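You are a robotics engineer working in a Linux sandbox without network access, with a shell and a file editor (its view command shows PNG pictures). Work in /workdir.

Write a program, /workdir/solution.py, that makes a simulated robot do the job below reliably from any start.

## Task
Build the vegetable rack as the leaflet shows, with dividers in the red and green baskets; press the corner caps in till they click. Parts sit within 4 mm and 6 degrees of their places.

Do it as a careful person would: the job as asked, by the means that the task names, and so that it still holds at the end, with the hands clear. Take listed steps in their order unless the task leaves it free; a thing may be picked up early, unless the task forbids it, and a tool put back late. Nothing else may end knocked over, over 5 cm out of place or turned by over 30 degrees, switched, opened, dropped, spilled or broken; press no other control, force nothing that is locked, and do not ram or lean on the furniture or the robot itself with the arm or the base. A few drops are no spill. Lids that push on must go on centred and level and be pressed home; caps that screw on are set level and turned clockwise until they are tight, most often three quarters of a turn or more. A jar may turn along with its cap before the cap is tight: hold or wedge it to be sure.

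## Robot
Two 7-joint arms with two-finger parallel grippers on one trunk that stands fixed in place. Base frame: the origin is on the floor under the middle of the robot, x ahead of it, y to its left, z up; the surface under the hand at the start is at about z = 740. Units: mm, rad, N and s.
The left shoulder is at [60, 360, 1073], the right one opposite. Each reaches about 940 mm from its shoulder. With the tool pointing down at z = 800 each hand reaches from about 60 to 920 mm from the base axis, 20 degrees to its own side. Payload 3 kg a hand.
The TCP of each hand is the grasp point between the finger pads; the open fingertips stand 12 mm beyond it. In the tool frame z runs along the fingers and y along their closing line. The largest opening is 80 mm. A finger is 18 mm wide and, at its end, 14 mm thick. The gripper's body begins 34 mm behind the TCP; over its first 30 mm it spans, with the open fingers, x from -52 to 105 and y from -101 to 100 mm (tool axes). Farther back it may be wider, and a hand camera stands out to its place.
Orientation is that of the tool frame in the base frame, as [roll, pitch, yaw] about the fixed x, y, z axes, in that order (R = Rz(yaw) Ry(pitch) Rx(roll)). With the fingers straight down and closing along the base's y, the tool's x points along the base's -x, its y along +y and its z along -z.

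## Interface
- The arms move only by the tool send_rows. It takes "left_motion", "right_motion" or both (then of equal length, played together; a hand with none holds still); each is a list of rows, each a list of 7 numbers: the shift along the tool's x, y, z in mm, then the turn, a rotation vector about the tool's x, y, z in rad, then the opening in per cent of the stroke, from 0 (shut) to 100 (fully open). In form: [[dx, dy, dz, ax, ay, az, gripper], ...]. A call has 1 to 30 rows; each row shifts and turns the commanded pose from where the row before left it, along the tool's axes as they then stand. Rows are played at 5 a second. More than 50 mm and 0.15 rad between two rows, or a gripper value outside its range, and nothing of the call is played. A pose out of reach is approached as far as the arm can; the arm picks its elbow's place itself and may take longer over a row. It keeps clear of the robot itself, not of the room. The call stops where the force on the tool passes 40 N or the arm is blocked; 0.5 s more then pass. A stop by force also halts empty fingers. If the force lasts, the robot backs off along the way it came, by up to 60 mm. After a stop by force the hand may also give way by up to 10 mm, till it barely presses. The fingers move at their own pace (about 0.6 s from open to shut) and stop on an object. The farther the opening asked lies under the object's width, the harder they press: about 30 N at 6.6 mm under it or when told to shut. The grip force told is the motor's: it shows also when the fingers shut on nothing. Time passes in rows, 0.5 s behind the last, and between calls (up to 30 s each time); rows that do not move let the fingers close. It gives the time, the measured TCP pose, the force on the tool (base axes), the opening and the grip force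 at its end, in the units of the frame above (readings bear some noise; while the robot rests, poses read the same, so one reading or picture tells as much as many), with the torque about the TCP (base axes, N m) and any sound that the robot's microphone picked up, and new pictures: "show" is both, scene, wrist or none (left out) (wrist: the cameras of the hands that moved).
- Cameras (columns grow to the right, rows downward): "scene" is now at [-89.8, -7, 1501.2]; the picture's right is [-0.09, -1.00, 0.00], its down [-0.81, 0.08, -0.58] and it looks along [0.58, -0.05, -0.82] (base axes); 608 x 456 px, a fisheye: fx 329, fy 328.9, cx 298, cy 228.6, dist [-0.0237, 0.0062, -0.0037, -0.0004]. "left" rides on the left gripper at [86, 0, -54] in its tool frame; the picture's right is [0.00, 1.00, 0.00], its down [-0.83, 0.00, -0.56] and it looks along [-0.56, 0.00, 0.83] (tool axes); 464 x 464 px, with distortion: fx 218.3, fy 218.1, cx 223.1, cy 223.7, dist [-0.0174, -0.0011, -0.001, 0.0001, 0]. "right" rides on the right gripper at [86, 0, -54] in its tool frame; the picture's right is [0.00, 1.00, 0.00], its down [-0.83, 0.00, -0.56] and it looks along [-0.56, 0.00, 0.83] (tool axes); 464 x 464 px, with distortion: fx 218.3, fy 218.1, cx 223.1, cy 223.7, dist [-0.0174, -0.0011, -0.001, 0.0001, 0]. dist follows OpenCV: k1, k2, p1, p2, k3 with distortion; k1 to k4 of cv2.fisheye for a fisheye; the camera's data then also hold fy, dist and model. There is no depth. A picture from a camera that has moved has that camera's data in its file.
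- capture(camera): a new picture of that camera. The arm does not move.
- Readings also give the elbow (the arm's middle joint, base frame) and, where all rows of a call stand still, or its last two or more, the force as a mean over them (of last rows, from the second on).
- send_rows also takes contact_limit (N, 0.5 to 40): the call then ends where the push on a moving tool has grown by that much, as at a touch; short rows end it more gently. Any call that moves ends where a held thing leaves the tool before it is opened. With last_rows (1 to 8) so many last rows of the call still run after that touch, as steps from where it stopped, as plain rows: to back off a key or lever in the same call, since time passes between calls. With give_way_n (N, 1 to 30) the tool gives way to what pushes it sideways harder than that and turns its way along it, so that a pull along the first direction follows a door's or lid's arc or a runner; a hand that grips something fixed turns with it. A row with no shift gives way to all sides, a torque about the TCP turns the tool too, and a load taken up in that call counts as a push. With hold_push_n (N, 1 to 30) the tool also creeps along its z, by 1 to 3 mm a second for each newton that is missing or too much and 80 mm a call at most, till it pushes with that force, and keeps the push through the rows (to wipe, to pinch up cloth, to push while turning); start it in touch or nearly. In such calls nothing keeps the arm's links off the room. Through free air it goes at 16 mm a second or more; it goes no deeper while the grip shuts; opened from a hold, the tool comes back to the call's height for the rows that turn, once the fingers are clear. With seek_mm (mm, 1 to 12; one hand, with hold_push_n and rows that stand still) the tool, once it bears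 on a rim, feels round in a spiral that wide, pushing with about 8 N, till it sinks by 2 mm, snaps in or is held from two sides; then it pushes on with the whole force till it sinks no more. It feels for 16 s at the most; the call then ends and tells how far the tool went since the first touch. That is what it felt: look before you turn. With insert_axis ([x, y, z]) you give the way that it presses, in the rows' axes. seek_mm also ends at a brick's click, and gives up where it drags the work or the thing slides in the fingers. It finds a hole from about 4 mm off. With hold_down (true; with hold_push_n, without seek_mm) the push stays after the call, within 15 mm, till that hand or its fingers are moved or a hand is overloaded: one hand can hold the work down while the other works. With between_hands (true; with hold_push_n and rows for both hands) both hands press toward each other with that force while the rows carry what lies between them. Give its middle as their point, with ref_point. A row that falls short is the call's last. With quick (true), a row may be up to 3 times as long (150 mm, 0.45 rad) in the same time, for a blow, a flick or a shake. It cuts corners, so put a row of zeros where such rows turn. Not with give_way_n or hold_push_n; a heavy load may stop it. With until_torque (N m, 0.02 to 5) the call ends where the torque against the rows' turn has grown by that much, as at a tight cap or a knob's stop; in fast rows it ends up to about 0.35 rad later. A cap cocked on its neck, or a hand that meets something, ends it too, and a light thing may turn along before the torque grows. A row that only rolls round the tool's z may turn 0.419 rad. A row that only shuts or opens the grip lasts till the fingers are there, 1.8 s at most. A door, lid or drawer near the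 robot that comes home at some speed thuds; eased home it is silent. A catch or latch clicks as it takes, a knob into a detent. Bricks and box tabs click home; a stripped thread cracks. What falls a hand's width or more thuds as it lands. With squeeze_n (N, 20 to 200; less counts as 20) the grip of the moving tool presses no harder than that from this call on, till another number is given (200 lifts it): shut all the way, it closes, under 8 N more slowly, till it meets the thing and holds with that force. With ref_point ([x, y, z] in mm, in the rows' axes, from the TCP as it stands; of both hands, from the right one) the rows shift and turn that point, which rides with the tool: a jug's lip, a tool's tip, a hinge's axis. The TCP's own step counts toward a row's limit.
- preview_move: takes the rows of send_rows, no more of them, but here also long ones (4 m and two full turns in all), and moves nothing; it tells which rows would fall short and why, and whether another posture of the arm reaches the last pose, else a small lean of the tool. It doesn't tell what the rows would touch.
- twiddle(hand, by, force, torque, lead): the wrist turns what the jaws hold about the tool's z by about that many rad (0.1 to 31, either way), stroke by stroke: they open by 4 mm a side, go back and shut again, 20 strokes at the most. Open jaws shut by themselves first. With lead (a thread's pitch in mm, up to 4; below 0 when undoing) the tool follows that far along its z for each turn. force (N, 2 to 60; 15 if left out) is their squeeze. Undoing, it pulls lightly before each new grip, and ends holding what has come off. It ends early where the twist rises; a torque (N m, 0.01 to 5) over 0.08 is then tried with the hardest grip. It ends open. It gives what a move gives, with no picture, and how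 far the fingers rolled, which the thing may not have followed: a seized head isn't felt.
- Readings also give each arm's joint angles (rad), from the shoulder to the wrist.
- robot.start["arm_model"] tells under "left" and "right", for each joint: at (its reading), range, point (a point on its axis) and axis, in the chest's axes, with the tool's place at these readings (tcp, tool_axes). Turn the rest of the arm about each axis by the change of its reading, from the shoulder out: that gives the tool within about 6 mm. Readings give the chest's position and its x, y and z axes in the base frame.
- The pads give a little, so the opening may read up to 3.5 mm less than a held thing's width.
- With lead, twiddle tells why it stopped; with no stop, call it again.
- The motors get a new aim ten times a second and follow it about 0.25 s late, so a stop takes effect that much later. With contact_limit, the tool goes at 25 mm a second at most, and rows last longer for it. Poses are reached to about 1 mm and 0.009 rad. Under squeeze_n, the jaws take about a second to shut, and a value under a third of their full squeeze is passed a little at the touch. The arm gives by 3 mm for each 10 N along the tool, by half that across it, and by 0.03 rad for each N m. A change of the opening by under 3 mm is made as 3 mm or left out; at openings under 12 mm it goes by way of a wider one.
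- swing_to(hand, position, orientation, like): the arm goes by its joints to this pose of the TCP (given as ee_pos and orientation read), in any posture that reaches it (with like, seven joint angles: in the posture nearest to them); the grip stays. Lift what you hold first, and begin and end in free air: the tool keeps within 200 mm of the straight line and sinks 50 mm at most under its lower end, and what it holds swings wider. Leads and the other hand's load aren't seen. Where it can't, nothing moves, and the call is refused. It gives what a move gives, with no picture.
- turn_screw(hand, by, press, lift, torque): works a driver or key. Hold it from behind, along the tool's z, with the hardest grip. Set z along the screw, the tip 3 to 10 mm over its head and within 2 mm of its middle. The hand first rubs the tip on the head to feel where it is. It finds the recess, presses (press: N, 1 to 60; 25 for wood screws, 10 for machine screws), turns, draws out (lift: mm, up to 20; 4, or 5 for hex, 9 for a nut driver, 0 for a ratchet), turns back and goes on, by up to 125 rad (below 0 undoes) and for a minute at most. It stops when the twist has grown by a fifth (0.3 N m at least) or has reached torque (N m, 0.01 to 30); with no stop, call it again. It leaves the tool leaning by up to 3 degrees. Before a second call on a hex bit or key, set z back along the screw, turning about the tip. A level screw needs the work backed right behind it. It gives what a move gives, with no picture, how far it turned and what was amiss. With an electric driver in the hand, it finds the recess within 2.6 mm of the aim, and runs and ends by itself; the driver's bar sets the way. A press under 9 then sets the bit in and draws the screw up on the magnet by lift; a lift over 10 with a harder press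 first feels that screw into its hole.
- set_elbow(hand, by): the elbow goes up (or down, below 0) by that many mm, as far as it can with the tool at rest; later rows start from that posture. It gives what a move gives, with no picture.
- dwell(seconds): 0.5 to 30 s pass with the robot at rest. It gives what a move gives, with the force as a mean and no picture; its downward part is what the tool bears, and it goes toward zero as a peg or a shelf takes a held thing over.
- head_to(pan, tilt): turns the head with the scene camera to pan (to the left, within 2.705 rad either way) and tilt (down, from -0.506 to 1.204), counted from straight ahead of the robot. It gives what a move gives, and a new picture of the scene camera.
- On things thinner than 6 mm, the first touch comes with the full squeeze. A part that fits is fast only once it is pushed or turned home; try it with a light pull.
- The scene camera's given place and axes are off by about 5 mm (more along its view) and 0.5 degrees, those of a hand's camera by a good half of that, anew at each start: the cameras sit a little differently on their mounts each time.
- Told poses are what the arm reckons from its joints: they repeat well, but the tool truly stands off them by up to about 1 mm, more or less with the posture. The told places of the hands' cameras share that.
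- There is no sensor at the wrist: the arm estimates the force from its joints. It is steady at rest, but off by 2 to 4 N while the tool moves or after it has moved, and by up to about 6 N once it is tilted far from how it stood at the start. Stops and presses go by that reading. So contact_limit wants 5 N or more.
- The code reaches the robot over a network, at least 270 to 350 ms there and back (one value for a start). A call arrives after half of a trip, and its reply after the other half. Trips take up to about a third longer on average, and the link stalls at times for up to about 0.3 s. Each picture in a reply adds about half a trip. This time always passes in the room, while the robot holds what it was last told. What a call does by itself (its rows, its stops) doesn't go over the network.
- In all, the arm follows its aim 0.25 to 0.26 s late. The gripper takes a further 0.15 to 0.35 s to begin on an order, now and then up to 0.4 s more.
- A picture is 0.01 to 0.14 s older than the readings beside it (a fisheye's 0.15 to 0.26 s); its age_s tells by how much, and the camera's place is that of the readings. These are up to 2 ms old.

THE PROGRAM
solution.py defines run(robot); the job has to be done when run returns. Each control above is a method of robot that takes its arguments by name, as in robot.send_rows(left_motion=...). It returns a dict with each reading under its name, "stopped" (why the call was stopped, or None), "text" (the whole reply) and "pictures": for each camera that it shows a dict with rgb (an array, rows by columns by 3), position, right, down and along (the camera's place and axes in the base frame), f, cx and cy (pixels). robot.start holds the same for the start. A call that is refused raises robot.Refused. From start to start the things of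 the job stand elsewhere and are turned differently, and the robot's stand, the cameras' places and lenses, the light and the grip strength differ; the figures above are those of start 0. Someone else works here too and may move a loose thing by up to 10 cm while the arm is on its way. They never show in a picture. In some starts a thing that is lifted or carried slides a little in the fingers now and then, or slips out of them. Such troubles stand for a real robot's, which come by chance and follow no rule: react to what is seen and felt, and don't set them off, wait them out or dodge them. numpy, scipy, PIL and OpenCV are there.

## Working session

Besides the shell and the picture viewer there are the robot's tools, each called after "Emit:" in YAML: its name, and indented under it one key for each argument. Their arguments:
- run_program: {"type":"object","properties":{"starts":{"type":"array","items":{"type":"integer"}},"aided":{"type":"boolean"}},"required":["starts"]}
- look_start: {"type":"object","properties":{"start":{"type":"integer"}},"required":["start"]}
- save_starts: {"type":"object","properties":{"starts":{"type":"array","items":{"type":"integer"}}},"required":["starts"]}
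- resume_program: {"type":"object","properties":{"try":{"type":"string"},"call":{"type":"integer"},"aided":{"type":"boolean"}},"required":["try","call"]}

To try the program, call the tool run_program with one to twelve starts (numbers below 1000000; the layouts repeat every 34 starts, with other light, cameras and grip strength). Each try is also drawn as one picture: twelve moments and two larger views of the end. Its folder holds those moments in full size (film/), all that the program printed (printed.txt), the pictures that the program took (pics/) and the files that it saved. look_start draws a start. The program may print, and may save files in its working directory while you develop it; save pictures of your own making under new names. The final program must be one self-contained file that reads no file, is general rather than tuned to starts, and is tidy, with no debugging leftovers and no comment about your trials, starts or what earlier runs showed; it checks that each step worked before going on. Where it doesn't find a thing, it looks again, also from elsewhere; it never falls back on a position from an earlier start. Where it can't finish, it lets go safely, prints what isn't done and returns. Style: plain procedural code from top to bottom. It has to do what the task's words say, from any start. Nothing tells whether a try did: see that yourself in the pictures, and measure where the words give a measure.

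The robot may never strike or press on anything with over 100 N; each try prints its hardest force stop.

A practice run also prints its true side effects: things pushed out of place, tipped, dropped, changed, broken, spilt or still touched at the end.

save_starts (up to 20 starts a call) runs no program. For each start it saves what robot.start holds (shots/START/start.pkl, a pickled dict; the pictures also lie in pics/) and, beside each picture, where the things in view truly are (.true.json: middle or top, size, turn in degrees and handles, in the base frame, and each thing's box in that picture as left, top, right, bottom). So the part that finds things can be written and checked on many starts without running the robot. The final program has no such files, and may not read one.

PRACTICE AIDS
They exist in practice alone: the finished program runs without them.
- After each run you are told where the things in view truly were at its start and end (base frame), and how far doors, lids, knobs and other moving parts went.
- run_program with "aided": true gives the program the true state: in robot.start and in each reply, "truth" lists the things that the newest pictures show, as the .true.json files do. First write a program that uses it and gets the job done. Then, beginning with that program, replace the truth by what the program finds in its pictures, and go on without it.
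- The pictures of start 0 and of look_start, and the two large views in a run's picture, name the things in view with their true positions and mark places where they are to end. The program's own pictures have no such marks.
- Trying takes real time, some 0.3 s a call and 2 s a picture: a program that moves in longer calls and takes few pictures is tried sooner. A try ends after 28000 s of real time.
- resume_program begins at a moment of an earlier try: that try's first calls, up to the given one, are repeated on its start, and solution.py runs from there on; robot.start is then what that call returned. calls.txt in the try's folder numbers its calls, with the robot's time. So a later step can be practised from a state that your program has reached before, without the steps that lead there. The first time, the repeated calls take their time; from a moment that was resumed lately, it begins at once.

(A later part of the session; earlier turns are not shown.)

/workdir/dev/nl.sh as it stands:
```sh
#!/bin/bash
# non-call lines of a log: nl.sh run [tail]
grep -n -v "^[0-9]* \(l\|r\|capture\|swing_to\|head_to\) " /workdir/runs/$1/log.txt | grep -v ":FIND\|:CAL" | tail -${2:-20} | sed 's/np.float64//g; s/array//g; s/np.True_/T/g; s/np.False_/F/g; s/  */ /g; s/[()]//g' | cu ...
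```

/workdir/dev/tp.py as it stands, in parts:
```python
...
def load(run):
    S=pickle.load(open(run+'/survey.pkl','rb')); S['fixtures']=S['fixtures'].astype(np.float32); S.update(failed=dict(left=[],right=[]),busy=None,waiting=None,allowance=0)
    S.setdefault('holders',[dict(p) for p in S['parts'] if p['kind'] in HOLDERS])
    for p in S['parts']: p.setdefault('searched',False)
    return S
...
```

Emit:
run_program:
  starts: [220,224,229,205,208,211,214,217]
  aided: true

```text
start 220: the program ran to its end; ended at 1343 s after 522 calls; force stops 0; side effects: none; picture: runs/028_start220/film.png
truly, at the start (base frame, mm): yellow rack basket middle [520.0, 295.0, 777.0], turned -90.0 degrees; green rack basket middle [526.0, -306.0, 777.0], turned 88.0 degrees; rack post middle [385.0, 170.0, 800.0], turned -90.0 degrees; rack post middle [385.0, 235.0, 800.0], turned -90.0 degrees; rack post middle [315.0, 170.0, 800.0], turned -90.0 degrees; rack post middle [315.0, 235.0, 800.0], turned -90.0 degrees; rack post middle [385.0, -130.0, 800.0], turned -90.0 degrees; rack post middle [385.0, -195.0, 800.0], turned -90.0 degrees; rack post middle [315.0, -130.0, 800.0], turned -90.0 degrees; rack post middle [315.0, -195.0, 800.0], turned -90.0 degrees; basket divider middle [350.0, 95.0, 780.0], turned -90.0 degrees; basket divider middle [350.0, 45.0, 780.0], turned -90.0 degrees; basket divider middle [350.0, -5.0, 780.0], turned -90.0 degrees; basket divider middle [350.0, -55.0, 780.0], turned -90.0 degrees; corner cap middle [397.0, 354.0, 765.0], turned 135.0 degrees; corner cap middle [256.0, 321.0, 753.0], turned 21.0 degrees
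truly, at the end (base frame, mm): yellow rack basket middle [521.0, 19.0, 895.0], turned -89.0 degrees; green rack basket middle [520.0, 19.0, 1005.0], turned 91.0 degrees; rack post middle [462.0, 121.0, 840.0], turned -87.0 degrees; rack post middle [578.0, 122.0, 840.0], turned -87.0 degrees; rack post middle [461.0, 121.0, 950.0], turned -98.0 degrees; rack post middle [577.0, 122.0, 950.0], turned -121.0 degrees; rack post middle [464.0, -85.0, 840.0], turned -88.0 degrees; rack post middle [464.0, -86.0, 950.0], turned -85.0 degrees; basket divider middle [520.0, 54.0, 1012.0], turned -89.0 degrees; basket divider middle [521.0, -17.0, 792.0], turned -89.0 degrees; basket divider middle [520.0, 55.0, 792.0], turned -89.0 degrees; basket divider middle [521.0, -17.0, 1012.0], turned -89.0 degrees; corner cap middle [461.0, 121.0, 1032.0], turned 47.0 degrees; corner cap middle [577.0, 122.0, 1032.0], turned 36.0 degrees; corner cap middle [580.0, -83.0, 1032.0], turned 145.0 degrees; corner cap middle [464.0, -85.0, 1032.0], turned 163.0 degrees
Trying again, as the right arm stopped: stopped in row 29 (right hand): the arm was blocked; the commanded pose is now the measured one.
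Trying again, as the right arm stopped: stopped in row 19 (right hand): the held thing left the tool; the commanded pose is now the measured one.
Trying again, as the left arm stopped: stopped in row 24 (left hand): the arm was blocked (forearm on something outside); the commanded pose is now the measured one.
Trying again, as the left arm stopped: stopped in row 24 (left hand): the arm was blocked (forearm on something outside); the commanded pose is now the measured one.
Trying again, as the left arm stopped: stopped in row 24 (left hand): the arm was blocked (forearm on something outside); the commanded pose is now the measured one.
Trying again, as the left arm stopped: stopped in row 24 (left hand): the arm was blocked (forearm on something outside); the commanded pose is now the measured one.
Trying again, as the left arm stopped: stopped in row 24 (left hand): the arm was blocked (forearm on something outside); the commanded pose is now the measured one.
Trying again, as the left arm stopped: stopped in row 24 (left hand): the arm was blocked (forearm on something outside); the commanded pose is now the measured one.
Trying again, as the left arm stopped: stopped in row 24 (left hand): the arm was blocked (forearm on something outside); the commanded pose is now the measured one.
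Trying again, as the left arm stopped: stopped in row 24 (left hand): the arm was blocked (forearm on something outside); the commanded pose is now the measured one.
The rack is built; 4 clicks were heard.

start 224: the program ran to its end; ended at 891 s after 356 calls; force stops 0; side effects: vrack cap0 on the floor; picture: runs/028_start224/film.png
truly, at the start (base frame, mm): yellow rack basket middle [554.0, 350.0, 777.0], turned 98.0 degrees; green rack basket middle [611.0, -319.0, 777.0], turned 48.0 degrees; rack post middle [435.0, 170.0, 800.0], turned -90.0 degrees; rack post middle [435.0, 235.0, 800.0], turned -90.0 degrees; rack post middle [365.0, 170.0, 800.0], turned -90.0 degrees; rack post middle [365.0, 235.0, 800.0], turned -90.0 degrees; rack post middle [435.0, -130.0, 800.0], turned -90.0 degrees; rack post middle [435.0, -195.0, 800.0], turned -90.0 degrees; rack post middle [365.0, -130.0, 800.0], turned -90.0 degrees; rack post middle [365.0, -195.0, 800.0], turned -90.0 degrees; basket divider middle [400.0, 95.0, 780.0], turned -90.0 degrees; basket divider middle [400.0, 45.0, 780.0], turned -90.0 degrees; basket divider middle [400.0, -5.0, 780.0], turned -90.0 degrees; basket divider middle [400.0, -55.0, 780.0], turned -90.0 degrees; corner cap middle [334.0, 285.0, 765.0], turned 159.0 degrees; corner cap middle [305.0, 338.0, 751.0], turned -54.0 degrees
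truly, at the end (base frame, mm): yellow rack basket middle [571.0, 20.0, 895.0], turned 90.0 degrees; green rack basket middle [571.0, 20.0, 1005.0], turned 90.0 degrees; rack post middle [513.0, 123.0, 840.0], turned -90.0 degrees; rack post middle [512.0, 123.0, 950.0], turned -90.0 degrees; rack post middle [513.0, -83.0, 840.0], turned -90.0 degrees; rack post middle [513.0, -83.0, 950.0], turned -89.0 degrees; rack post middle [629.0, -83.0, 950.0], turned -89.0 degrees; basket divider middle [570.0, 56.0, 1012.0], turned -90.0 degrees; basket divider middle [571.0, 56.0, 792.0], turned -90.0 degrees; basket divider middle [570.0, -16.0, 1012.0], turned -90.0 degrees; corner cap middle [512.0, 123.0, 1032.0], turned 147.0 degrees; corner cap middle [628.0, 123.0, 1032.0], turned 107.0 degrees; corner cap middle [513.0, -83.0, 1032.0], turned -29.0 degrees; chai holder middle [430.0, 840.0, 749.0], turned -90.0 degrees
Stopped, as a cap can't be found. Not done: caps on the green basket.

start 229: the program ran to its end; ended at 744 s after 305 calls; force stops 0; side effects: none; picture: runs/028_start229/film.png
truly, at the start (base frame, mm): yellow rack basket middle [570.0, 245.0, 777.0], turned -90.0 degrees; green rack basket middle [577.0, -336.0, 777.0], turned 101.0 degrees; rack post middle [435.0, 120.0, 800.0], turned -90.0 degrees; rack post middle [435.0, 185.0, 800.0], turned -90.0 degrees; rack post middle [365.0, 120.0, 800.0], turned -90.0 degrees; rack post middle [365.0, 185.0, 800.0], turned -90.0 degrees; rack post middle [435.0, -180.0, 800.0], turned -90.0 degrees; rack post middle [435.0, -245.0, 800.0], turned -90.0 degrees; rack post middle [365.0, -180.0, 800.0], turned -90.0 degrees; rack post middle [365.0, -245.0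, 800.0], turned -90.0 degrees; basket divider middle [400.0, 45.0, 780.0], turned -90.0 degrees; basket divider middle [400.0, -5.0, 780.0], turned -90.0 degrees; basket divider middle [400.0, -55.0, 780.0], turned -90.0 degrees; basket divider middle [400.0, -105.0, 780.0], turned -90.0 degrees; corner cap middle [367.0, 348.0, 765.0], turned -170.0 degrees; corner cap middle [304.0, 207.0, 751.0], turned -92.0 degrees
truly, at the end (base frame, mm): yellow rack basket middle [570.0, -30.0, 895.0], turned -90.0 degrees; green rack basket middle [571.0, -29.0, 1005.0], turned 90.0 degrees; rack post middle [512.0, 73.0, 840.0], turned -91.0 degrees; rack post middle [628.0, 73.0, 840.0], turned -165.0 degrees; rack post middle [628.0, 74.0, 950.0], turned -75.0 degrees; rack post middle [512.0, 73.0, 950.0], turned -90.0 degrees; rack post middle [512.0, -133.0, 840.0], turned -90.0 degrees; rack post middle [513.0, -133.0, 950.0], turned -104.0 degrees; basket divider middle [571.0, 7.0, 1012.0], turned -90.0 degrees; basket divider middle [570.0, 7.0, 792.0], turned -90.0 degrees; basket divider middle [570.0, -66.0, 1012.0], turned -90.0 degrees; corner cap middle [513.0, 74.0, 1032.0], turned 55.0 degrees; corner cap middle [629.0, 74.0, 1032.0], turned 56.0 degrees; corner cap middle [513.0, -132.0, 1032.0], turned 6.0 degrees; corner cap middle [629.0, -132.0, 1032.0], turned -165.0 degrees; chai holder middle [430.0, 790.0, 749.0], turned -90.0 degrees
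The rack is built; 4 clicks were heard.

start 205: the program ran to its end; ended at 685 s after 277 calls; force stops 0; side effects: none; picture: runs/028_start205/film.png
truly, at the start (base frame, mm): yellow rack basket middle [620.0, 295.0, 777.0], turned -90.0 degrees; green rack basket middle [691.0, -297.0, 777.0], turned -145.0 degrees; rack post middle [485.0, 170.0, 800.0], turned -90.0 degrees; rack post middle [485.0, 235.0, 800.0], turned -90.0 degrees; rack post middle [415.0, 170.0, 800.0], turned -90.0 degrees; rack post middle [415.0, 235.0, 800.0], turned -90.0 degrees; rack post middle [485.0, -130.0, 800.0], turned -90.0 degrees; rack post middle [485.0, -195.0, 800.0], turned -90.0 degrees; rack post middle [415.0, -130.0, 800.0], turned -90.0 degrees; rack post middle [415.0, -195.0, 800.0], turned -90.0 degrees; basket divider middle [450.0, 95.0, 780.0], turned -90.0 degrees; basket divider middle [450.0, 45.0, 780.0], turned -90.0 degrees; basket divider middle [450.0, -5.0, 780.0], turned -90.0 degrees; basket divider middle [450.0, -55.0, 780.0], turned -90.0 degrees; corner cap middle [352.0, 235.0, 753.0], turned 114.0 degrees; corner cap middle [485.0, 374.0, 765.0], turned 70.0 degrees
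truly, at the end (base frame, mm): yellow rack basket middle [621.0, 19.0, 895.0], turned -90.0 degrees; green rack basket middle [622.0, 19.0, 1005.0], turned -90.0 degrees; rack post middle [563.0, 122.0, 840.0], turned -90.0 degrees; rack post middle [679.0, 122.0, 840.0], turned -90.0 degrees; rack post middle [563.0, 122.0, 950.0], turned -89.0 degrees; rack post middle [679.0, 122.0, 950.0], turned -89.0 degrees; rack post middle [563.0, -84.0, 840.0], turned -90.0 degrees; rack post middle [563.0, -84.0, 950.0], turned -104.0 degrees; basket divider middle [622.0, 55.0, 1012.0], turned -90.0 degrees; basket divider middle [620.0, 56.0, 792.0], turned -90.0 degrees; basket divider middle [621.0, -17.0, 792.0], turned -90.0 degrees; basket divider middle [623.0, -17.0, 1012.0], turned -90.0 degrees; corner cap middle [680.0, 122.0, 1032.0], turned 114.0 degrees; corner cap middle [564.0, 122.0, 1032.0], turned -35.0 degrees; corner cap middle [680.0, -84.0, 1032.0], turned -26.0 degrees; corner cap middle [564.0, -84.0, 1032.0], turned -164.0 degrees
The rack is built; 4 clicks were heard.

start 208: the program ran to its end; ended at 716 s after 292 calls; force stops 0; side effects: none; picture: runs/028_start208/film.png
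truly, at the start (base frame, mm): yellow rack basket middle [520.0, 345.0, 777.0], turned -90.0 degrees; green rack basket middle [546.0, -257.0, 777.0], turned 98.0 degrees; rack post middle [385.0, 220.0, 800.0], turned -90.0 degrees; rack post middle [385.0, 285.0, 800.0], turned -90.0 degrees; rack post middle [315.0, 220.0, 800.0], turned -90.0 degrees; rack post middle [315.0, 285.0, 800.0], turned -90.0 degrees; rack post middle [385.0, -80.0, 800.0], turned -90.0 degrees; rack post middle [385.0, -145.0, 800.0], turned -90.0 degrees; rack post middle [315.0, -80.0, 800.0], turned -90.0 degrees; rack post middle [315.0, -145.0, 800.0], turned -90.0 degrees; basket divider middle [350.0, 145.0, 780.0], turned -90.0 degrees; basket divider middle [350.0, 95.0, 780.0], turned -90.0 degrees; basket divider middle [350.0, 45.0, 780.0], turned -90.0 degrees; basket divider middle [350.0, -5.0, 780.0], turned -90.0 degrees; corner cap middle [271.0, 224.0, 765.0], turned -70.0 degrees; corner cap middle [303.0, 441.0, 765.0], turned -17.0 degrees
truly, at the end (base frame, mm): yellow rack basket middle [520.0, 71.0, 895.0], turned -90.0 degrees; green rack basket middle [521.0, 71.0, 1005.0], turned 90.0 degrees; rack post middle [462.0, 174.0, 840.0], turned -89.0 degrees; rack post middle [578.0, 174.0, 840.0], turned -104.0 degrees; rack post middle [462.0, 173.0, 950.0], turned -89.0 degrees; rack post middle [578.0, 174.0, 950.0], turned -120.0 degrees; rack post middle [463.0, -32.0, 840.0], turned -90.0 degrees; rack post middle [463.0, -33.0, 950.0], turned -74.0 degrees; basket divider middle [520.0, 106.0, 1012.0], turned -90.0 degrees; basket divider middle [520.0, 108.0, 792.0], turned -90.0 degrees; basket divider middle [521.0, 35.0, 792.0], turned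 -89.0 degrees; basket divider middle [520.0, 34.0, 1012.0], turned -89.0 degrees; corner cap middle [462.0, 173.0, 1032.0], turned -144.0 degrees; corner cap middle [578.0, 174.0, 1032.0], turned -76.0 degrees; corner cap middle [579.0, -32.0, 1032.0], turned 144.0 degrees; corner cap middle [463.0, -33.0, 1032.0], turned -110.0 degrees
The rack is built; 4 clicks were heard.

start 211: the program ran to its end; ended at 682 s after 283 calls; force stops 0; side effects: none; picture: runs/028_start211/film.png
truly, at the start (base frame, mm): yellow rack basket middle [679.0, 283.0, 777.0], turned -116.0 degrees; green rack basket middle [727.0, -350.0, 777.0], turned 96.0 degrees; rack post middle [535.0, 120.0, 800.0], turned -90.0 degrees; rack post middle [535.0, 185.0, 800.0], turned -90.0 degrees; rack post middle [465.0, 120.0, 800.0], turned -90.0 degrees; rack post middle [465.0, 185.0, 800.0], turned -90.0 degrees; rack post middle [535.0, -180.0, 800.0], turned -90.0 degrees; rack post middle [535.0, -245.0, 800.0], turned -90.0 degrees; rack post middle [465.0, -180.0, 800.0], turned -90.0 degrees; rack post middle [465.0, -245.0, 800.0], turned -90.0 degrees; basket divider middle [500.0, 45.0, 780.0], turned -90.0 degrees; basket divider middle [500.0, -5.0, 780.0], turned -90.0 degrees; basket divider middle [500.0, -55.0, 780.0], turned -90.0 degrees; basket divider middle [500.0, -105.0, 780.0], turned -90.0 degrees; corner cap middle [512.0, 355.0, 765.0], turned -176.0 degrees; corner cap middle [435.0, 315.0, 765.0], turned 164.0 degrees
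truly, at the end (base frame, mm): yellow rack basket middle [673.0, -29.0, 895.0], turned -90.0 degrees; green rack basket middle [673.0, -28.0, 1005.0], turned 90.0 degrees; rack post middle [615.0, 74.0, 840.0], turned -90.0 degrees; rack post middle [731.0, 74.0, 840.0], turned -105.0 degrees; rack post middle [615.0, 74.0, 950.0], turned -75.0 degrees; rack post middle [731.0, 74.0, 950.0], turned -90.0 degrees; rack post middle [615.0, -132.0, 840.0], turned -90.0 degrees; rack post middle [615.0, -132.0, 950.0], turned -90.0 degrees; basket divider middle [673.0, 8.0, 1012.0], turned -90.0 degrees; basket divider middle [673.0, -64.0, 1012.0], turned -90.0 degrees; corner cap middle [615.0, 75.0, 1032.0], turned 94.0 degrees; corner cap middle [731.0, 75.0, 1032.0], turned 134.0 degrees; corner cap middle [731.0, -131.0, 1032.0], turned -29.0 degrees; corner cap middle [615.0, -131.0, 1032.0], turned 77.0 degrees
The rack is built; 4 clicks were heard.

start 214: the program ran to its end; ended at 946 s after 368 calls; force stops 0; side effects: none; picture: runs/028_start214/film.png
truly, at the start (base frame, mm): yellow rack basket middle [548.0, 374.0, 777.0], turned 77.0 degrees; green rack basket middle [606.0, -233.0, 777.0], turned 57.0 degrees; rack post middle [385.0, 220.0, 800.0], turned -90.0 degrees; rack post middle [385.0, 285.0, 800.0], turned -90.0 degrees; rack post middle [315.0, 220.0, 800.0], turned -90.0 degrees; rack post middle [315.0, 285.0, 800.0], turned -90.0 degrees; rack post middle [385.0, -80.0, 800.0], turned -90.0 degrees; rack post middle [385.0, -145.0, 800.0], turned -90.0 degrees; rack post middle [315.0, -80.0, 800.0], turned -90.0 degrees; rack post middle [315.0, -145.0, 800.0], turned -90.0 degrees; basket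 divider middle [350.0, 145.0, 780.0], turned -90.0 degrees; basket divider middle [350.0, 95.0, 780.0], turned -90.0 degrees; basket divider middle [350.0, 45.0, 780.0], turned -90.0 degrees; basket divider middle [350.0, -5.0, 780.0], turned -90.0 degrees; corner cap middle [303.0, 433.0, 765.0], turned 85.0 degrees; corner cap middle [399.0, 408.0, 765.0], turned -78.0 degrees
truly, at the end (base frame, mm): yellow rack basket middle [548.0, 374.0, 777.0], turned 77.0 degrees; green rack basket middle [606.0, -233.0, 777.0], turned 57.0 degrees; rack post middle [385.0, 220.0, 800.0], turned -90.0 degrees; rack post middle [385.0, 285.0, 800.0], turned -90.0 degrees; rack post middle [315.0, 220.0, 800.0], turned -90.0 degrees; rack post middle [315.0, 285.0, 800.0], turned -90.0 degrees; rack post middle [578.0, 172.0, 840.0], turned -60.0 degrees; rack post middle [461.0, -33.0, 840.0], turned -90.0 degrees; rack post middle [289.0, -97.0, 763.0], turned -132.0 degrees; rack post middle [462.0, 173.0, 840.0], turned -45.0 degrees; basket divider middle [350.0, 145.0, 780.0], turned -90.0 degrees; basket divider middle [519.0, 105.0, 792.0], turned -90.0 degrees; basket divider middle [519.0, 34.0, 792.0], turned -90.0 degrees; basket divider middle [351.0, -5.0, 780.0], turned -90.0 degrees; corner cap middle [303.0, 433.0, 765.0], turned 85.0 degrees; corner cap middle [399.0, 408.0, 765.0], turned -78.0 degrees
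Trying again, as the left arm stopped: stopped in row 3 (left hand): the held thing left the tool; the commanded pose is now the measured one.
Trying again, as the right arm stopped: stopped in row 4 (right hand): the held thing left the tool; the commanded pose is now the measured one.
Trying again, as the right arm stopped: stopped in row 4 (right hand): the held thing left the tool; the commanded pose is now the measured one.
Trying again, as the post wasn't gripped.
Trying again, as the post wasn't gripped.
Trying again, as the post wasn't gripped.
Trying again, as the post wasn't gripped.
Trying again, as the post wasn't gripped.
Trying again, as the post wasn't gripped.
Trying again, as the post wasn't gripped.
Trying again, as the post wasn't gripped.
Stopped, as a step keeps going wrong. Not done: posts on the red basket, yellow basket on the red basket, posts on the yellow basket, green basket on the yellow basket, dividers on the green basket, caps on the green basket.

start 217: the program ran to its end; ended at 683 s after 279 calls; force stops 0; side effects: none; picture: runs/028_start217/film.png
truly, at the start (base frame, mm): yellow rack basket middle [620.0, 345.0, 777.0], turned -90.0 degrees; green rack basket middle [698.0, -223.0, 777.0], turned 72.0 degrees; rack post middle [485.0, 220.0, 800.0], turned -90.0 degrees; rack post middle [485.0, 285.0, 800.0], turned -90.0 degrees; rack post middle [415.0, 220.0, 800.0], turned -90.0 degrees; rack post middle [415.0, 285.0, 800.0], turned -90.0 degrees; rack post middle [485.0, -80.0, 800.0], turned -90.0 degrees; rack post middle [485.0, -145.0, 800.0], turned -90.0 degrees; rack post middle [415.0, -80.0, 800.0], turned -90.0 degrees; rack post middle [415.0, -145.0, 800.0], turned -90.0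 degrees; basket divider middle [450.0, 145.0, 780.0], turned -90.0 degrees; basket divider middle [450.0, 95.0, 780.0], turned -90.0 degrees; basket divider middle [450.0, 45.0, 780.0], turned -90.0 degrees; basket divider middle [450.0, -5.0, 780.0], turned -90.0 degrees; corner cap middle [355.0, 376.0, 753.0], turned 130.0 degrees; corner cap middle [449.0, 425.0, 765.0], turned -140.0 degrees
truly, at the end (base frame, mm): yellow rack basket middle [621.0, 70.0, 895.0], turned -90.0 degrees; green rack basket middle [621.0, 69.0, 1005.0], turned 90.0 degrees; rack post middle [562.0, 173.0, 840.0], turned -90.0 degrees; rack post middle [678.0, 173.0, 840.0], turned -105.0 degrees; rack post middle [563.0, 172.0, 950.0], turned -90.0 degrees; rack post middle [679.0, 173.0, 950.0], turned -104.0 degrees; rack post middle [563.0, -33.0, 840.0], turned -75.0 degrees; rack post middle [563.0, -33.0, 950.0], turned -75.0 degrees; basket divider middle [622.0, 106.0, 1012.0], turned -90.0 degrees; basket divider middle [619.0, 106.0, 792.0], turned -90.0 degrees; basket divider middle [621.0, 33.0, 1012.0], turned -90.0 degrees; corner cap middle [679.0, 173.0, 1032.0], turned 101.0 degrees; corner cap middle [563.0, 172.0, 1032.0], turned -95.0 degrees; corner cap middle [564.0, -34.0, 1032.0], turned 129.0 degrees; corner cap middle [680.0, -33.0, 1032.0], turned -108.0 degrees
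The rack is built; 4 clicks were heard.
```

```bash
cd /workdir/dev; python3 sm.py 028_start220; grep -n "blocked\|left the tool" ../runs/028_start220/log.txt | cut -c1-330; ./nl.sh 028_start220 200 200 | grep -n "NOTE\|HITCH\|PREV"
```

```text
028_start220 cpu 331.119569828 real 1232.851992130279 {'CAL': 0.77, 'PRE': 0.64, 'HELD': 0.7, 'RACK': 0.78, 'HOME': 0.67}
   56: FIND cap 0.51 [ 246.36 -172.41 752.56] 0.0 True
   64: NOTE search cap [ 246.36 -172.41 752. ] [(np.float64(0.66), array([ 248.83, -173.34, 752.34]), np.float64(-0.0), np.True_), (np.float64(0.57), array([ 248.78, -173.25, 752.19]), np.float64(-
   71: NOTE search cap [ 248.83 -173.34 752.34] [(np.float64(0.72), array([ 248.76, -173.25, 752.66]), np.float64(-0.0), np.True_), (np.float64(0.64), array([ 248.69, -173.25, 752.82]), np.float64(
   72: NOTE found cap 0.72 [ 248.76 -173.25 752.66] -0.0 | err [ -8.74 -494.11 -0.34] tilt 90/0
   86: DOWN divider False True 0.1
   104: DOWN divider False True 0.5
   122: DOWN post False True -0.0
   139: DOWN post False True 0.1
   157: DOWN post False True 0.5
   174: DOWN post False True -0.4
   191: DOWN yellow False True 0.1
   208: DOWN post False True 0.3
   226: DOWN post False True -0.1
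   243: DOWN post False True 0.6
358:263 r 29  t 657.7 [547.1, -146.5, 850.1] [3.128, 0.298, -1.565] F [0.1, 0.5, 2.4] w 36.9 q [-0.12  0.35  0.48  2.34  0.31  0.42 -1.52] the right forearm leant on something, up to 11 N stops so far: 1 stopped in row 29 (right hand): the arm was blocked; the commanded pose is now the measured one
359:HITCH the right arm stopped: stopped in row 29 (right hand): the arm was blocked; the commanded pose is now the measured one
415:309 r 20  t 775.5 [540.4, 161.3, 1101.3] [-3.141, 0.0, -0.958] F [0.8, 1.3, 1.2] w 0.0 q [ 0.21  0.71  0.95  1.24 -0.56  1.46 -1.09] heard: thud stops so far: 1 stopped in row 19 (right hand): the held thing left the tool; the commanded pose is now the measured one
416:HITCH the right arm stopped: stopped in row 19 (right hand): the held thing left the tool; the commanded pose is now the measured one
444:334 l 24  t 844.4 [532.2, 177.2, 834.0] [3.133, 0.455, 1.562] F [-1.4, 0.7, -0.2] w 37.2 q [ 0.28  0.31  0.05  2.37  0.98  0.5  -2.14] the left forearm leant on something, up to 42 N stops so far: 2 stopped in row 24 (left hand): the arm was blocked (forearm on something outside); the commanded pose is now the measured one
445:HITCH the left arm stopped: stopped in row 24 (left hand): the arm was blocked (forearm on something outside); the commanded pose is now the measured one
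470:356 l 24  t 902.7 [532.3, 177.1, 832.6] [3.129, 0.463, 1.56] F [-0.1, 1.0, 1.5] w 37.2 q [ 0.22  0.32  0.11  2.38  0.98  0.49 -2.15] the left forearm leant on something, up to 30 N stops so far: 3 stopped in row 24 (left hand): the arm was blocked (forearm on something outside); the commanded pose is now the measured one
471:HITCH the left arm stopped: stopped in row 24 (left hand): the arm was blocked (forearm on something outside); the commanded pose is now the measured one
496:378 l 24  t 962.6 [533.8, 176.3, 834.9] [3.128, 0.45, 1.555] F [-0.6, 0.9, -1.1] w 36.7 q [ 0.2   0.31  0.13  2.37  0.94  0.48 -2.11] the left forearm leant on something, up to 39 N stops so far: 4 stopped in row 24 (left hand): the arm was blocked (forearm on something outside); the commanded pose is now the measured one
497:HITCH the left arm stopped: stopped in row 24 (left hand): the arm was blocked (forearm on something outside); the commanded pose is now the measured one
522:400 l 24  t 1021.7 [531.8, 175.0, 834.3] [3.133, 0.457, 1.555] F [1.7, 2.3, -1.3] w 37.2 q [ 0.19  0.31  0.14  2.38  0.94  0.49 -2.12] the left forearm leant on something, up to 37 N stops so far: 5 stopped in row 24 (left hand): the arm was blocked (forearm on something outside); the commanded pose is now the measured one
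523:HITCH the left arm stopped: stopped in row 24 (left hand): the arm was blocked (forearm on something outside); the commanded pose is now the measured one
548:422 l 24  t 1079.5 [532.5, 178.4, 832.0] [3.129, 0.457, 1.559] F [1.1, 1.4, -1.1] w 36.7 q [ 0.14  0.32  0.18  2.38  0.94  0.47 -2.12] the left forearm leant on something, up to 33 N stops so far: 6 stopped in row 24 (left hand): the arm was blocked (forearm on something outside); the commanded pose is now the measured one
549:HITCH the left arm stopped: stopped in row 24 (left hand): the arm was blocked (forearm on something outside); the commanded pose is now the measured one
574:444 l 24  t 1138.6 [534.2, 176.8, 832.5] [3.124, 0.456, 1.553] F [-1.8, 0.8, 0.0] w 37.4 q [ 0.11  0.33  0.22  2.38  0.92  0.46 -2.11] the left forearm leant on something, up to 40 N stops so far: 7 stopped in row 24 (left hand): the arm was blocked (forearm on something outside); the commanded pose is now the measured one
575:HITCH the left arm stopped: stopped in row 24 (left hand): the arm was blocked (forearm on something outside); the commanded pose is now the measured one
600:466 l 24  t 1198.8 [532.1, 177.4, 831.9] [3.133, 0.459, 1.564] F [0.7, 0.1, -0.1] w 36.7 q [ 0.06  0.33  0.26  2.38  0.91  0.45 -2.1 ] the left forearm leant on something, up to 28 N stops so far: 8 stopped in row 24 (left hand): the arm was blocked (forearm on something outside); the commanded pose is now the measured one
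601:HITCH the left arm stopped: stopped in row 24 (left hand): the arm was blocked (forearm on something outside); the commanded pose is now the measured one
626:488 l 24  t 1259.0 [532.9, 177.8, 830.9] [3.138, 0.457, 1.569] F [-0.4, 2.0, -1.1] w 37.4 q [-0.01  0.34  0.33  2.38  0.86  0.44 -2.07] the left forearm leant on something, up to 28 N stops so far: 9 stopped in row 24 (left hand): the arm was blocked (forearm on something outside); the commanded pose is now the measured one
627:HITCH the left arm stopped: stopped in row 24 (left hand): the arm was blocked (forearm on something outside); the commanded pose is now the measured one
1:64:NOTE search cap [ 246.36 -172.41 752. ] [0.66, [ 248.83, -173.34, 752.34], -0.0, T, 0.57, [ 248.78, -173.25, 752.19], -0.03, T, 0.57, [ 248.79, -173.26, 752.15], -0.03, T]
2:71:NOTE search cap [ 248.83 -173.34 752.34] [0.72, [ 248.76, -173.25, 752.66], -0.0, T, 0.64, [ 248.69, -173.25, 752.82], -0.04, T, 0.63, [ 248.71, -173.2 , 752.8 ], -0.04, T]
3:72:NOTE found cap 0.72 [ 248.76 -173.25 752.66] -0.0 | err [ -8.74 -494.11 -0.34] tilt 90/0
101:359:HITCH the right arm stopped: stopped in row 29 right hand: the arm was blocked; the commanded pose is now the measured one
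102:368:NOTE rack 0.79 [ 0.02 1.6 -0.18] | err [-0.28 -0.61 -0.18] tilt 0/0
103:376:NOTE search cap [ 546.86 -147.5 752. ] [0.73, [ 546.84, -147.63, 763.88], 1.0, T, 0.64, [ 546.8 , -147.15, 763.32], 1.0, T, 0.64, [ 546.94, -147.12, 763.07], 1.0, T]
104:383:NOTE search cap [ 546.84 -147.63 763.88] [0.75, [ 547.11, -147.32, 763.71], 1.0, T, 0.66, [ 546.92, -147.44, 763.65], 1.0, T, 0.65, [ 547.04, -147.31, 763.51], 1.0, T]
105:384:NOTE found cap 0.75 [ 547.11 -147.32 763.71] 1.0 | err [ 84.1 -270.32 -266.79] tilt 0/0
114:405:PREVIEW 12
115:407:PREVIEW 12
118:416:HITCH the right arm stopped: stopped in row 19 right hand: the held thing left the tool; the commanded pose is now the measured one
119:427:NOTE rack 0.81 [ 0.98 -1.17 -0.1 ] | err [-0.02 -0.04 -0.1 ] tilt 0/0
120:434:NOTE search cap [540.41 161.3 752. ] [0.81, [529.71, 177.46, 763.89], 1.0, T, 0.7, [529.71, 178.25, 775.46], -1.0, F, 0.7, [529.05, 177.99, 764.85], 1.0, T]
121:441:NOTE search cap [529.71 177.46 763.89] [0.81, [529.86, 177.78, 764.06], 1.0, T, 0.71, [529.82, 177.3 , 763.7 ], 1.0, T, 0.71, [529.84, 177.5 , 763.8 ], 1.0, T]
122:442:NOTE found cap 0.81 [529.86 177.78 764.06] 1.0 | err [0.86 0.78 0.56] tilt 0/0
124:445:HITCH the left arm stopped: stopped in row 24 left hand: the arm was blocked forearm on something outside; the commanded pose is now the measured one
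125:453:NOTE rack 0.8 [ 0.24 -1.2 -0.08] | err [ 0.21 -0.24 -0.08] tilt 0/0
126:460:NOTE search cap [529.86 177.78 752. ] [0.82, [529.98, 177.59, 764. ], 1.0, T, 0.72, [530.31, 177.39, 763.35], 1.0, T, 0.72, [530.25, 177.43, 763.43], 1.0, T]
127:467:NOTE search cap [529.98 177.59 764. ] [0.84, [529.94, 177.76, 764.1 ], 1.0, T, 0.74, [529.71, 177.39, 764.02], 1.0, T, 0.74, [529.75, 177.31, 763.93], 1.0, T]
128:468:NOTE found cap 0.84 [529.94 177.76 764.1 ] 1.0 | err [0.94 0.76 0.6 ] tilt 0/0
130:471:HITCH the left arm stopped: stopped in row 24 left hand: the arm was blocked forearm on something outside; the commanded pose is now the measured one
131:479:NOTE rack 0.79 [-0.25 0.11 -0.25] | err [-0.04 -0.11 -0.25] tilt 0/0
132:486:NOTE search cap [529.94 177.76 752. ] [0.82, [529.72, 177.66, 763.92], 1.0, T, 0.72, [530.01, 176.99, 762.81], 1.0, T, 0.72, [529.86, 177.32, 763.21], 1.0, T]
133:493:NOTE search cap [529.72 177.66 763.92] [0.84, [529.93, 177.21, 764. ], 1.0, T, 0.75, [529.6 , 177.98, 764.69], 1.0, T, 0.74, [529.67, 178.1 , 764.76], 1.0, T]
134:494:NOTE found cap 0.84 [529.93 177.21 764. ] 1.0 | err [0.93 0.21 0.5 ] tilt 0/0
136:497:HITCH the left arm stopped: stopped in row 24 left hand: the arm was blocked forearm on something outside; the commanded pose is now the measured one
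137:505:NOTE rack 0.79 [ 0.25 -0.05 -0.08] | err [ 0.21 -0.15 -0.08] tilt 0/0
138:512:NOTE search cap [529.93 177.21 752. ] [0.82, [529.76, 177.57, 763.85], 1.0, T, 0.72, [530.03, 176.65, 762.4 ], 1.0, T, 0.72, [529.55, 177.24, 763.34], 1.0, T]
139:519:NOTE search cap [529.76 177.57 763.85] [0.81, [529.95, 176.81, 763.67], 1.0, T, 0.72, [529.64, 177.39, 763.89], 1.0, T, 0.72, [529.62, 177.47, 763.97], 1.0, T]
140:520:NOTE found cap 0.81 [529.95 176.81 763.67] 1.0 | err [ 0.95 -0.19 0.17] tilt 0/0
142:523:HITCH the left arm stopped: stopped in row 24 left hand: the arm was blocked forearm on something outside; the commanded pose is now the measured one
143:531:NOTE rack 0.79 [-0.12 -0.33 -0.17] | err [ 0.08 -0.49 -0.17] tilt 0/0
144:538:NOTE search cap [529.95 176.81 752. ] [0.82, [529.75, 177.45, 763.87], 1.0, T, 0.73, [529.51, 177.74, 763.86], 1.0, T, 0.72, [529.53, 177.54, 763.63], 1.0, T]
145:545:NOTE search cap [529.75 177.45 763.87] [0.83, [529.89, 177.68, 764.14], 1.0, T, 0.74, [529.5 , 177.65, 764.27], 1.0, T, 0.73, [529.48, 177.72, 764.33], 1.0, T]
146:546:NOTE found cap 0.83 [529.89 177.68 764.14] 1.0 | err [0.89 0.68 0.64] tilt 0/0
148:549:HITCH the left arm stopped: stopped in row 24 left hand: the arm was blocked forearm on something outside; the commanded pose is now the measured one
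149:557:NOTE rack 0.79 [ 0.07 -0.31 -0.09] | err [ 0.16 0.2 -0.09] tilt 0/0
150:564:NOTE search cap [529.89 177.68 752. ] [0.81, [529.67, 177.48, 763.96], 1.0, T, 0.72, [529.88, 176.8 , 763. ], 1.0, T, 0.72, [529.91, 176.74, 762.89], 1.0, T]
151:571:NOTE search cap [529.67 177.48 763.96] [0.82, [529.87, 177.75, 764.03], 1.0, T, 0.75, [529.86, 176.73, 763.23], 1.0, T, 0.75, [529.81, 176.88, 763.38], 1.0, T]
152:572:NOTE found cap 0.82 [529.87 177.75 764.03] 1.0 | err [0.87 0.75 0.53] tilt 0/0
154:575:HITCH the left arm stopped: stopped in row 24 left hand: the arm was blocked forearm on something outside; the commanded pose is now the measured one
155:583:NOTE rack 0.78 [-0.65 0.53 -0.18] | err [-0.49 -0.31 -0.18] tilt 0/0
156:590:NOTE search cap [529.87 177.75 752. ] [0.82, [529.78, 177.65, 763.95], 1.0, T, 0.72, [530.02, 176.88, 762.84], 1.0, T, 0.72, [530.11, 176.91, 762.83], 1.0, T]
157:597:NOTE search cap [529.78 177.65 763.95] [0.82, [530.01, 177.82, 764.12], 1.0, T, 0.73, [529.92, 177.5 , 763.92], 1.0, T, 0.73, [529.93, 177.33, 763.78], 1.0, T]
158:598:NOTE found cap 0.82 [530.01 177.82 764.12] 1.0 | err [1.01 0.82 0.62] tilt 0/0
160:601:HITCH the left arm stopped: stopped in row 24 left hand: the arm was blocked forearm on something outside; the commanded pose is now the measured one
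161:609:NOTE rack 0.79 [ 0.06 -0.56 -0.08] | err [-0.44 0.15 -0.08] tilt 0/0
162:616:NOTE search cap [530.01 177.82 752. ] [0.79, [529.75, 177.72, 763.95], 1.0, T, 0.69, [529.96, 177.57, 773.89], -1.0, F, 0.69, [529.97, 177.08, 762.93], 1.0, T]
163:623:NOTE search cap [529.75 177.72 763.95] [0.82, [530.11, 177.12, 763.68], 1.0, T, 0.73, [530.04, 177.4 , 763.88], 1.0, T, 0.72, [530. , 177.23, 763.74], 1.0, T]
164:624:NOTE found cap 0.82 [530.11 177.12 763.68] 1.0 | err [1.11 0.12 0.18] tilt 0/0
166:627:HITCH the left arm stopped: stopped in row 24 left hand: the arm was blocked forearm on something outside; the commanded pose is now the measured one
167:635:NOTE rack 0.79 [-0.12 -0.37 -0.18] | err [-0.55 -0.22 -0.18] tilt 0/0
168:642:NOTE search cap [530.11 177.12 752. ] [0.83, [529.66, 177.48, 763.89], 1.0, T, 0.72, [529.65, 177.21, 763.34], 1.0, T, 0.72, [529.54, 177.31, 763.51], 1.0, T]
169:649:NOTE search cap [529.66 177.48 763.89] [0.8, [529.94, 177.78, 764.09], 1.0, T, 0.71, [529.74, 177.59, 763.95], 1.0, T, 0.7, [529.75, 177.63, 763.98], 1.0, T]
170:650:NOTE found cap 0.8 [529.94 177.78 764.09] 1.0 | err [0.94 0.78 0.59] tilt 0/0
```

View /workdir/runs/028_start220/film.png

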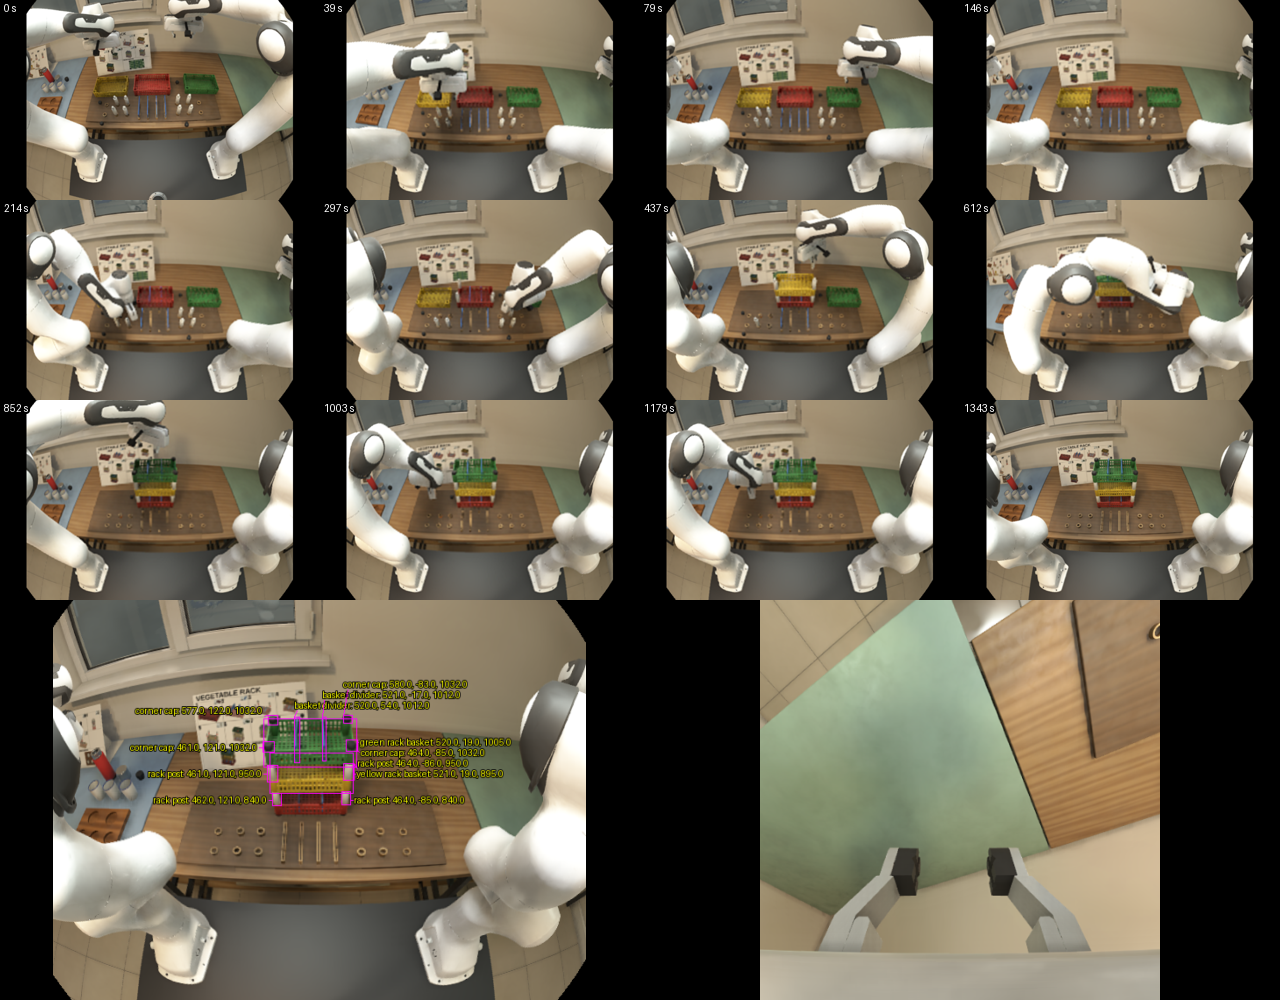

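```bash
cd /workdir; ls runs/028_start220 runs/028_start220/film; ls shots | head -3; python3 - <<'E'
import pickle,glob,numpy as np
np.set_printoptions(precision=3,suppress=True,linewidth=200)
s=pickle.load(open(sorted(glob.glob('shots/*/start.pkl'))[0],'rb'))
print(s.keys()); 
import pprint; pprint.pprint(s['arm_model'],width=200)
E
sed -n 436,446p runs/028_start220/log.txt | cut -c1-260; sed -n 350,359p runs/028_start220/log.txt | cut -c1-260
```

```text
runs/028_start220:
calls.txt
film
film.png
log.txt
pics
printed.txt
rec.pkl
solution.py
survey.pkl

runs/028_start220/film:
00_0s.png
01_39s.png
02_79s.png
03_146s.png
04_214s.png
05_297s.png
06_437s.png
07_612s.png
08_852s.png
09_1003s.png
10_1179s.png
11_1343s.png
0
1
10
dict_keys(['stopped', 'text', 'time', 'left_ee_pos', 'left_orientation', 'left_ft_force', 'left_ft_torque', 'left_gripper_width', 'left_finger_force', 'left_joint angles', 'left_elbow', 'right_ee_pos', 'right_orientation', 'right_ft_force', 'right_ft_torque', 'right_gripper_width', 'right_finger_force', 'right_joint angles', 'right_elbow', 'chest position', 'chest axes', 'head pan, tilt', 'pictures', 'arm_model'])
{'left': {'at': [0.24068, 0.17436, 0.08238, 1.75702, -0.01518, 1.21091, 0.3276],
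          'axis': [[0.0, 0.0, -1.0], [0.2384, 0.9712, 0.0], [-0.1685, 0.0414, -0.9848], [0.3163, 0.9485, -0.0143], [-0.8862, 0.3009, 0.3522], [0.3215, 0.9469, 0.0], [0.0, 0.0, 1.0]],
          'point': [[60.0, 360.0, 0.0], [60.0, 360.0, 0.0], [113.2, 346.9, 311.2], [190.3, 321.0, 296.9], [558.5, 197.3, 238.9], [558.5, 197.3, 238.9], [641.8, 169.1, 131.9]],
          'range': [[-2.86234, 2.86234], [-1.72788, 1.72788], [-2.86234, 2.86234], [0.10472, 3.03687], [-2.86234, 2.86234], [-0.57596, 3.12414], [-3.64774, 2.07694]],
          'slides': [False, False, False, False, False, False, False],
          'tcp': [641.8, 169.1, 31.9],
          'tool_axes': [[-1.0, -0.0004, 0.0], [-0.0004, 1.0, 0.0], [0.0, 0.0, -1.0]]},
 'right': {'at': [0.03142, -0.43145, 0.01257, 2.45882, 0.00436, 1.11387, 0.03997],
           'axis': [[0.0, 0.0, 1.0], [-0.0314, 0.9995, 0.0], [-0.418, -0.0131, 0.9084], [-0.0429, 0.9991, -0.0053], [0.8968, 0.0361, -0.4409], [-0.041, 0.9992, -0.0014], [0.0005, -0.0014, -1.0]],
           'point': [[60.0, -360.0, 0.0], [60.0, -360.0, 0.0], [-72.1, -364.1, 287.0], [2.8, -360.8, 321.5], [383.5, -344.9, 226.3], [383.5, -344.9, 226.3], [471.5, -341.5, 119.3]],
           'range': [[-2.86234, 2.86234], [-1.72788, 1.72788], [-2.86234, 2.86234], [0.10472, 3.03687], [-2.86234, 2.86234], [-0.57596, 3.12414], [-3.64774, 2.07694]],
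           'slides': [False, False, False, False, False, False, False],
           'tcp': [471.5, -341.6, 19.3],
           'tool_axes': [[-1.0, -0.0011, -0.0005], [-0.0011, 1.0, -0.0014], [0.0005, -0.0014, -1.0]]}}
327 capture left taken
328 l 10  t 828.9 [452.0, 240.4, 972.9] [-3.138, 0.0, 2.471] F [-2.4, 2.1, -0.8] w 80.0 q [ 0.21 -0.27  0.09  2.64  0.04  0.77 -0.4 ] stops so far: 1
329 capture left taken
330 l 13  t 833.0 [493.2, 151.0, 1085.8] [3.14, -0.002, -2.51] F [-2.2, 2.3, -0.6] w 80.0 q [ 0.09 -0.22  0.34  2.26  0.08  1.09  1.02] stops so far: 1
331 capture left taken
NOTE search cap [529.71 177.46 763.89] [(np.float64(0.81), array([529.86, 177.78, 764.06]), np.float64(1.0), np.True_), (np.float64(0.71), array([529.82, 177.3 , 763.7 ]), np.float64(1.0), np.True_), (np.float64(0.71), array([529.84, 177.5 , 763.8 ]), np.float
NOTE found cap 0.81 [529.86 177.78 764.06] 1.0 | err [0.86 0.78 0.56] tilt 0/0
PLAN cap left 7.1 [529.86 177.78 764.06] [ 578.16  124.01 1030.  ] [-1.2  -0.42 -0.16 -0.6  -0.26 -0.37] [ 0.    0.87 16.72]
334 l 24  t 844.4 [532.2, 177.2, 834.0] [3.133, 0.455, 1.562] F [-1.4, 0.7, -0.2] w 37.2 q [ 0.28  0.31  0.05  2.37  0.98  0.5  -2.14] the left forearm leant on something, up to 42 N stops so far: 2 stopped in row 24 (left hand): the arm was blocked (forearm o
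HITCH the left arm stopped: stopped in row 24 (left hand): the arm was blocked (forearm on something outside); the commanded pose is now the measured one
335 l 2  t 845.7 [532.0, 176.6, 883.8] [3.135, 0.454, 1.566] F [0.4, -0.2, 0.3] w 37.2 q [ 0.29  0.18  0.02  2.41  0.86  0.58 -2.  ] the left forearm leant on something, up to 8 N stops so far: 2
256 l 4 18 t 641.2 [462.6, 121.1, 1042.9] [3.142, 0.023, 1.063] F [-1.6, 0.5, 0.5] w 23.8 q [ 0.38 -0.21  0.14  2.38  0.06  0.97 -1.59] heard: snap stopped in row 4 (left hand): the force on the tool changed by as much as was asked; the commanded pose now lies
PUSH 0.4 2
257 l 1  t 642.5 [462.6, 121.1, 1042.9] [-3.141, 0.023, 1.072] F [-2.2, 0.9, 0.4] w 36.9 q [ 0.38 -0.21  0.14  2.38  0.06  0.97 -1.58]
258 l 2  t 643.7 [462.3, 121.0, 1093.4] [-3.141, 0.023, 1.073] F [0.3, -0.3, -2.5] w 36.9 q [ 0.38 -0.26  0.14  2.29  0.07  1.1  -1.58]
259 capture left taken
HOME cap 0.78 [ 0.19  0.02 -0.25] [ 0.  0. -0.] | err [-0.39 -0.63 -0.75] tilt 0/0
PLAN cap right 5.3 [ 546.86 -147.5   763.93] [ 581.9   -82.95 1030.  ] [-1.16  0.27 -0.12 -0.58  0.16 -0.25] [-0.   -0.59 16.12]
260 l 20  t 650.1 [331.4, 670.5, 1148.9] [3.141, 0.0, -2.644] F [-0.4, 0.4, -0.1] w 36.9 q [-0.49 -0.49 -0.31  2.33 -0.15  1.28 -0.22]
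263 r 29  t 657.7 [547.1, -146.5, 850.1] [3.128, 0.298, -1.565] F [0.1, 0.5, 2.4] w 36.9 q [-0.12  0.35  0.48  2.34  0.31  0.42 -1.52] the right forearm leant on something, up to 11 N stops so far: 1 stopped in row 29 (right hand): the arm was blocked; the com
HITCH the right arm stopped: stopped in row 29 (right hand): the arm was blocked; the commanded pose is now the measured one
```

View /workdir/runs/028_start220/film/10_1179s.png

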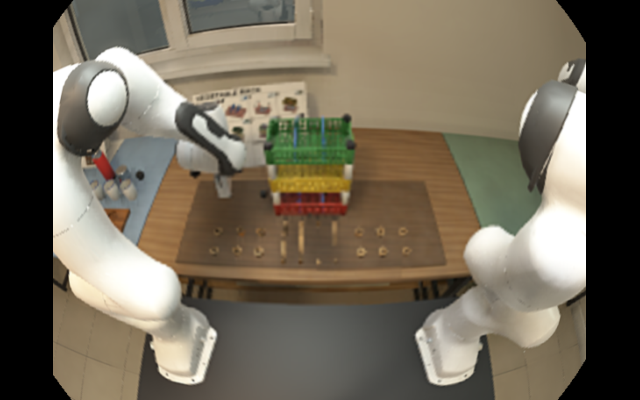

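```bash
cd /workdir/dev; cat > fk.py <<'E'
import pickle,glob,numpy as np
from scipy.spatial.transform import Rotation as Ro
np.set_printoptions(precision=2,suppress=True,linewidth=200)
M=pickle.load(open('/workdir/shots/0/start.pkl','rb'))['arm_model']
def fk(hand,q):
    m=M[hand]; T=np.eye(4); P=[];A=[]
    for a,p,at,qq in zip(np.array(m['axis']),np.array(m['point']),m['at'],q):
        P.append(T[:3,:3]@p+T[:3,3]+[0,0,1073]); A.append(T[:3,:3]@a)
        S=np.eye(4); S[:3,:3]=Ro.from_rotvec(a*(qq-at)).as_matrix(); S[:3,3]=p-S[:3,:3]@p; T=T@S
    return np.array(P),np.array(A),T[:3,:3]@m['tcp']+T[:3,3]+[0,0,1073]
if __name__=='__main__':
  for h,q in (('left',[0.28,0.31,0.05,2.37,0.98,0.5,-2.14]),('left',[-0.01,0.34,0.33,2.38,0.86,0.44,-2.07]),('right',[-0.12,0.35,0.48,2.34,0.31,0.42,-1.52])):
    P,A,t=fk(h,q); print(h,'tcp',t,'elbow',P[3],'wrist',P[5],'ax5',A[4],'ax6',A[5],'j7',P[6])
E
python3 fk.py
```

```text
left tcp [534.52 175.5  836.31] elbow [ 226.95  307.67 1348.75] wrist [ 457.42  224.34 1041.87] ax5 [-0.42  0.16  0.9 ] ax6 [-0.53  0.76 -0.38] j7 [533.38 219.39 926.16]
left tcp [533.9  177.61 830.16] elbow [ 239.26  335.01 1344.83] wrist [ 456.21  231.9  1034.12] ax5 [-0.38  0.22  0.9 ] ax6 [-0.47  0.79 -0.39] j7 [533.81 221.86 919.83]
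right tcp [ 549.4  -150.62  850.44] elbow [ 240.4 -343.4 1344.7] wrist [ 463.77 -215.23 1048.17] ax5 [ 0.4   0.29 -0.87] ax6 [-0.05  0.96  0.29] j7 [ 550.52 -179.77  946.09]
```

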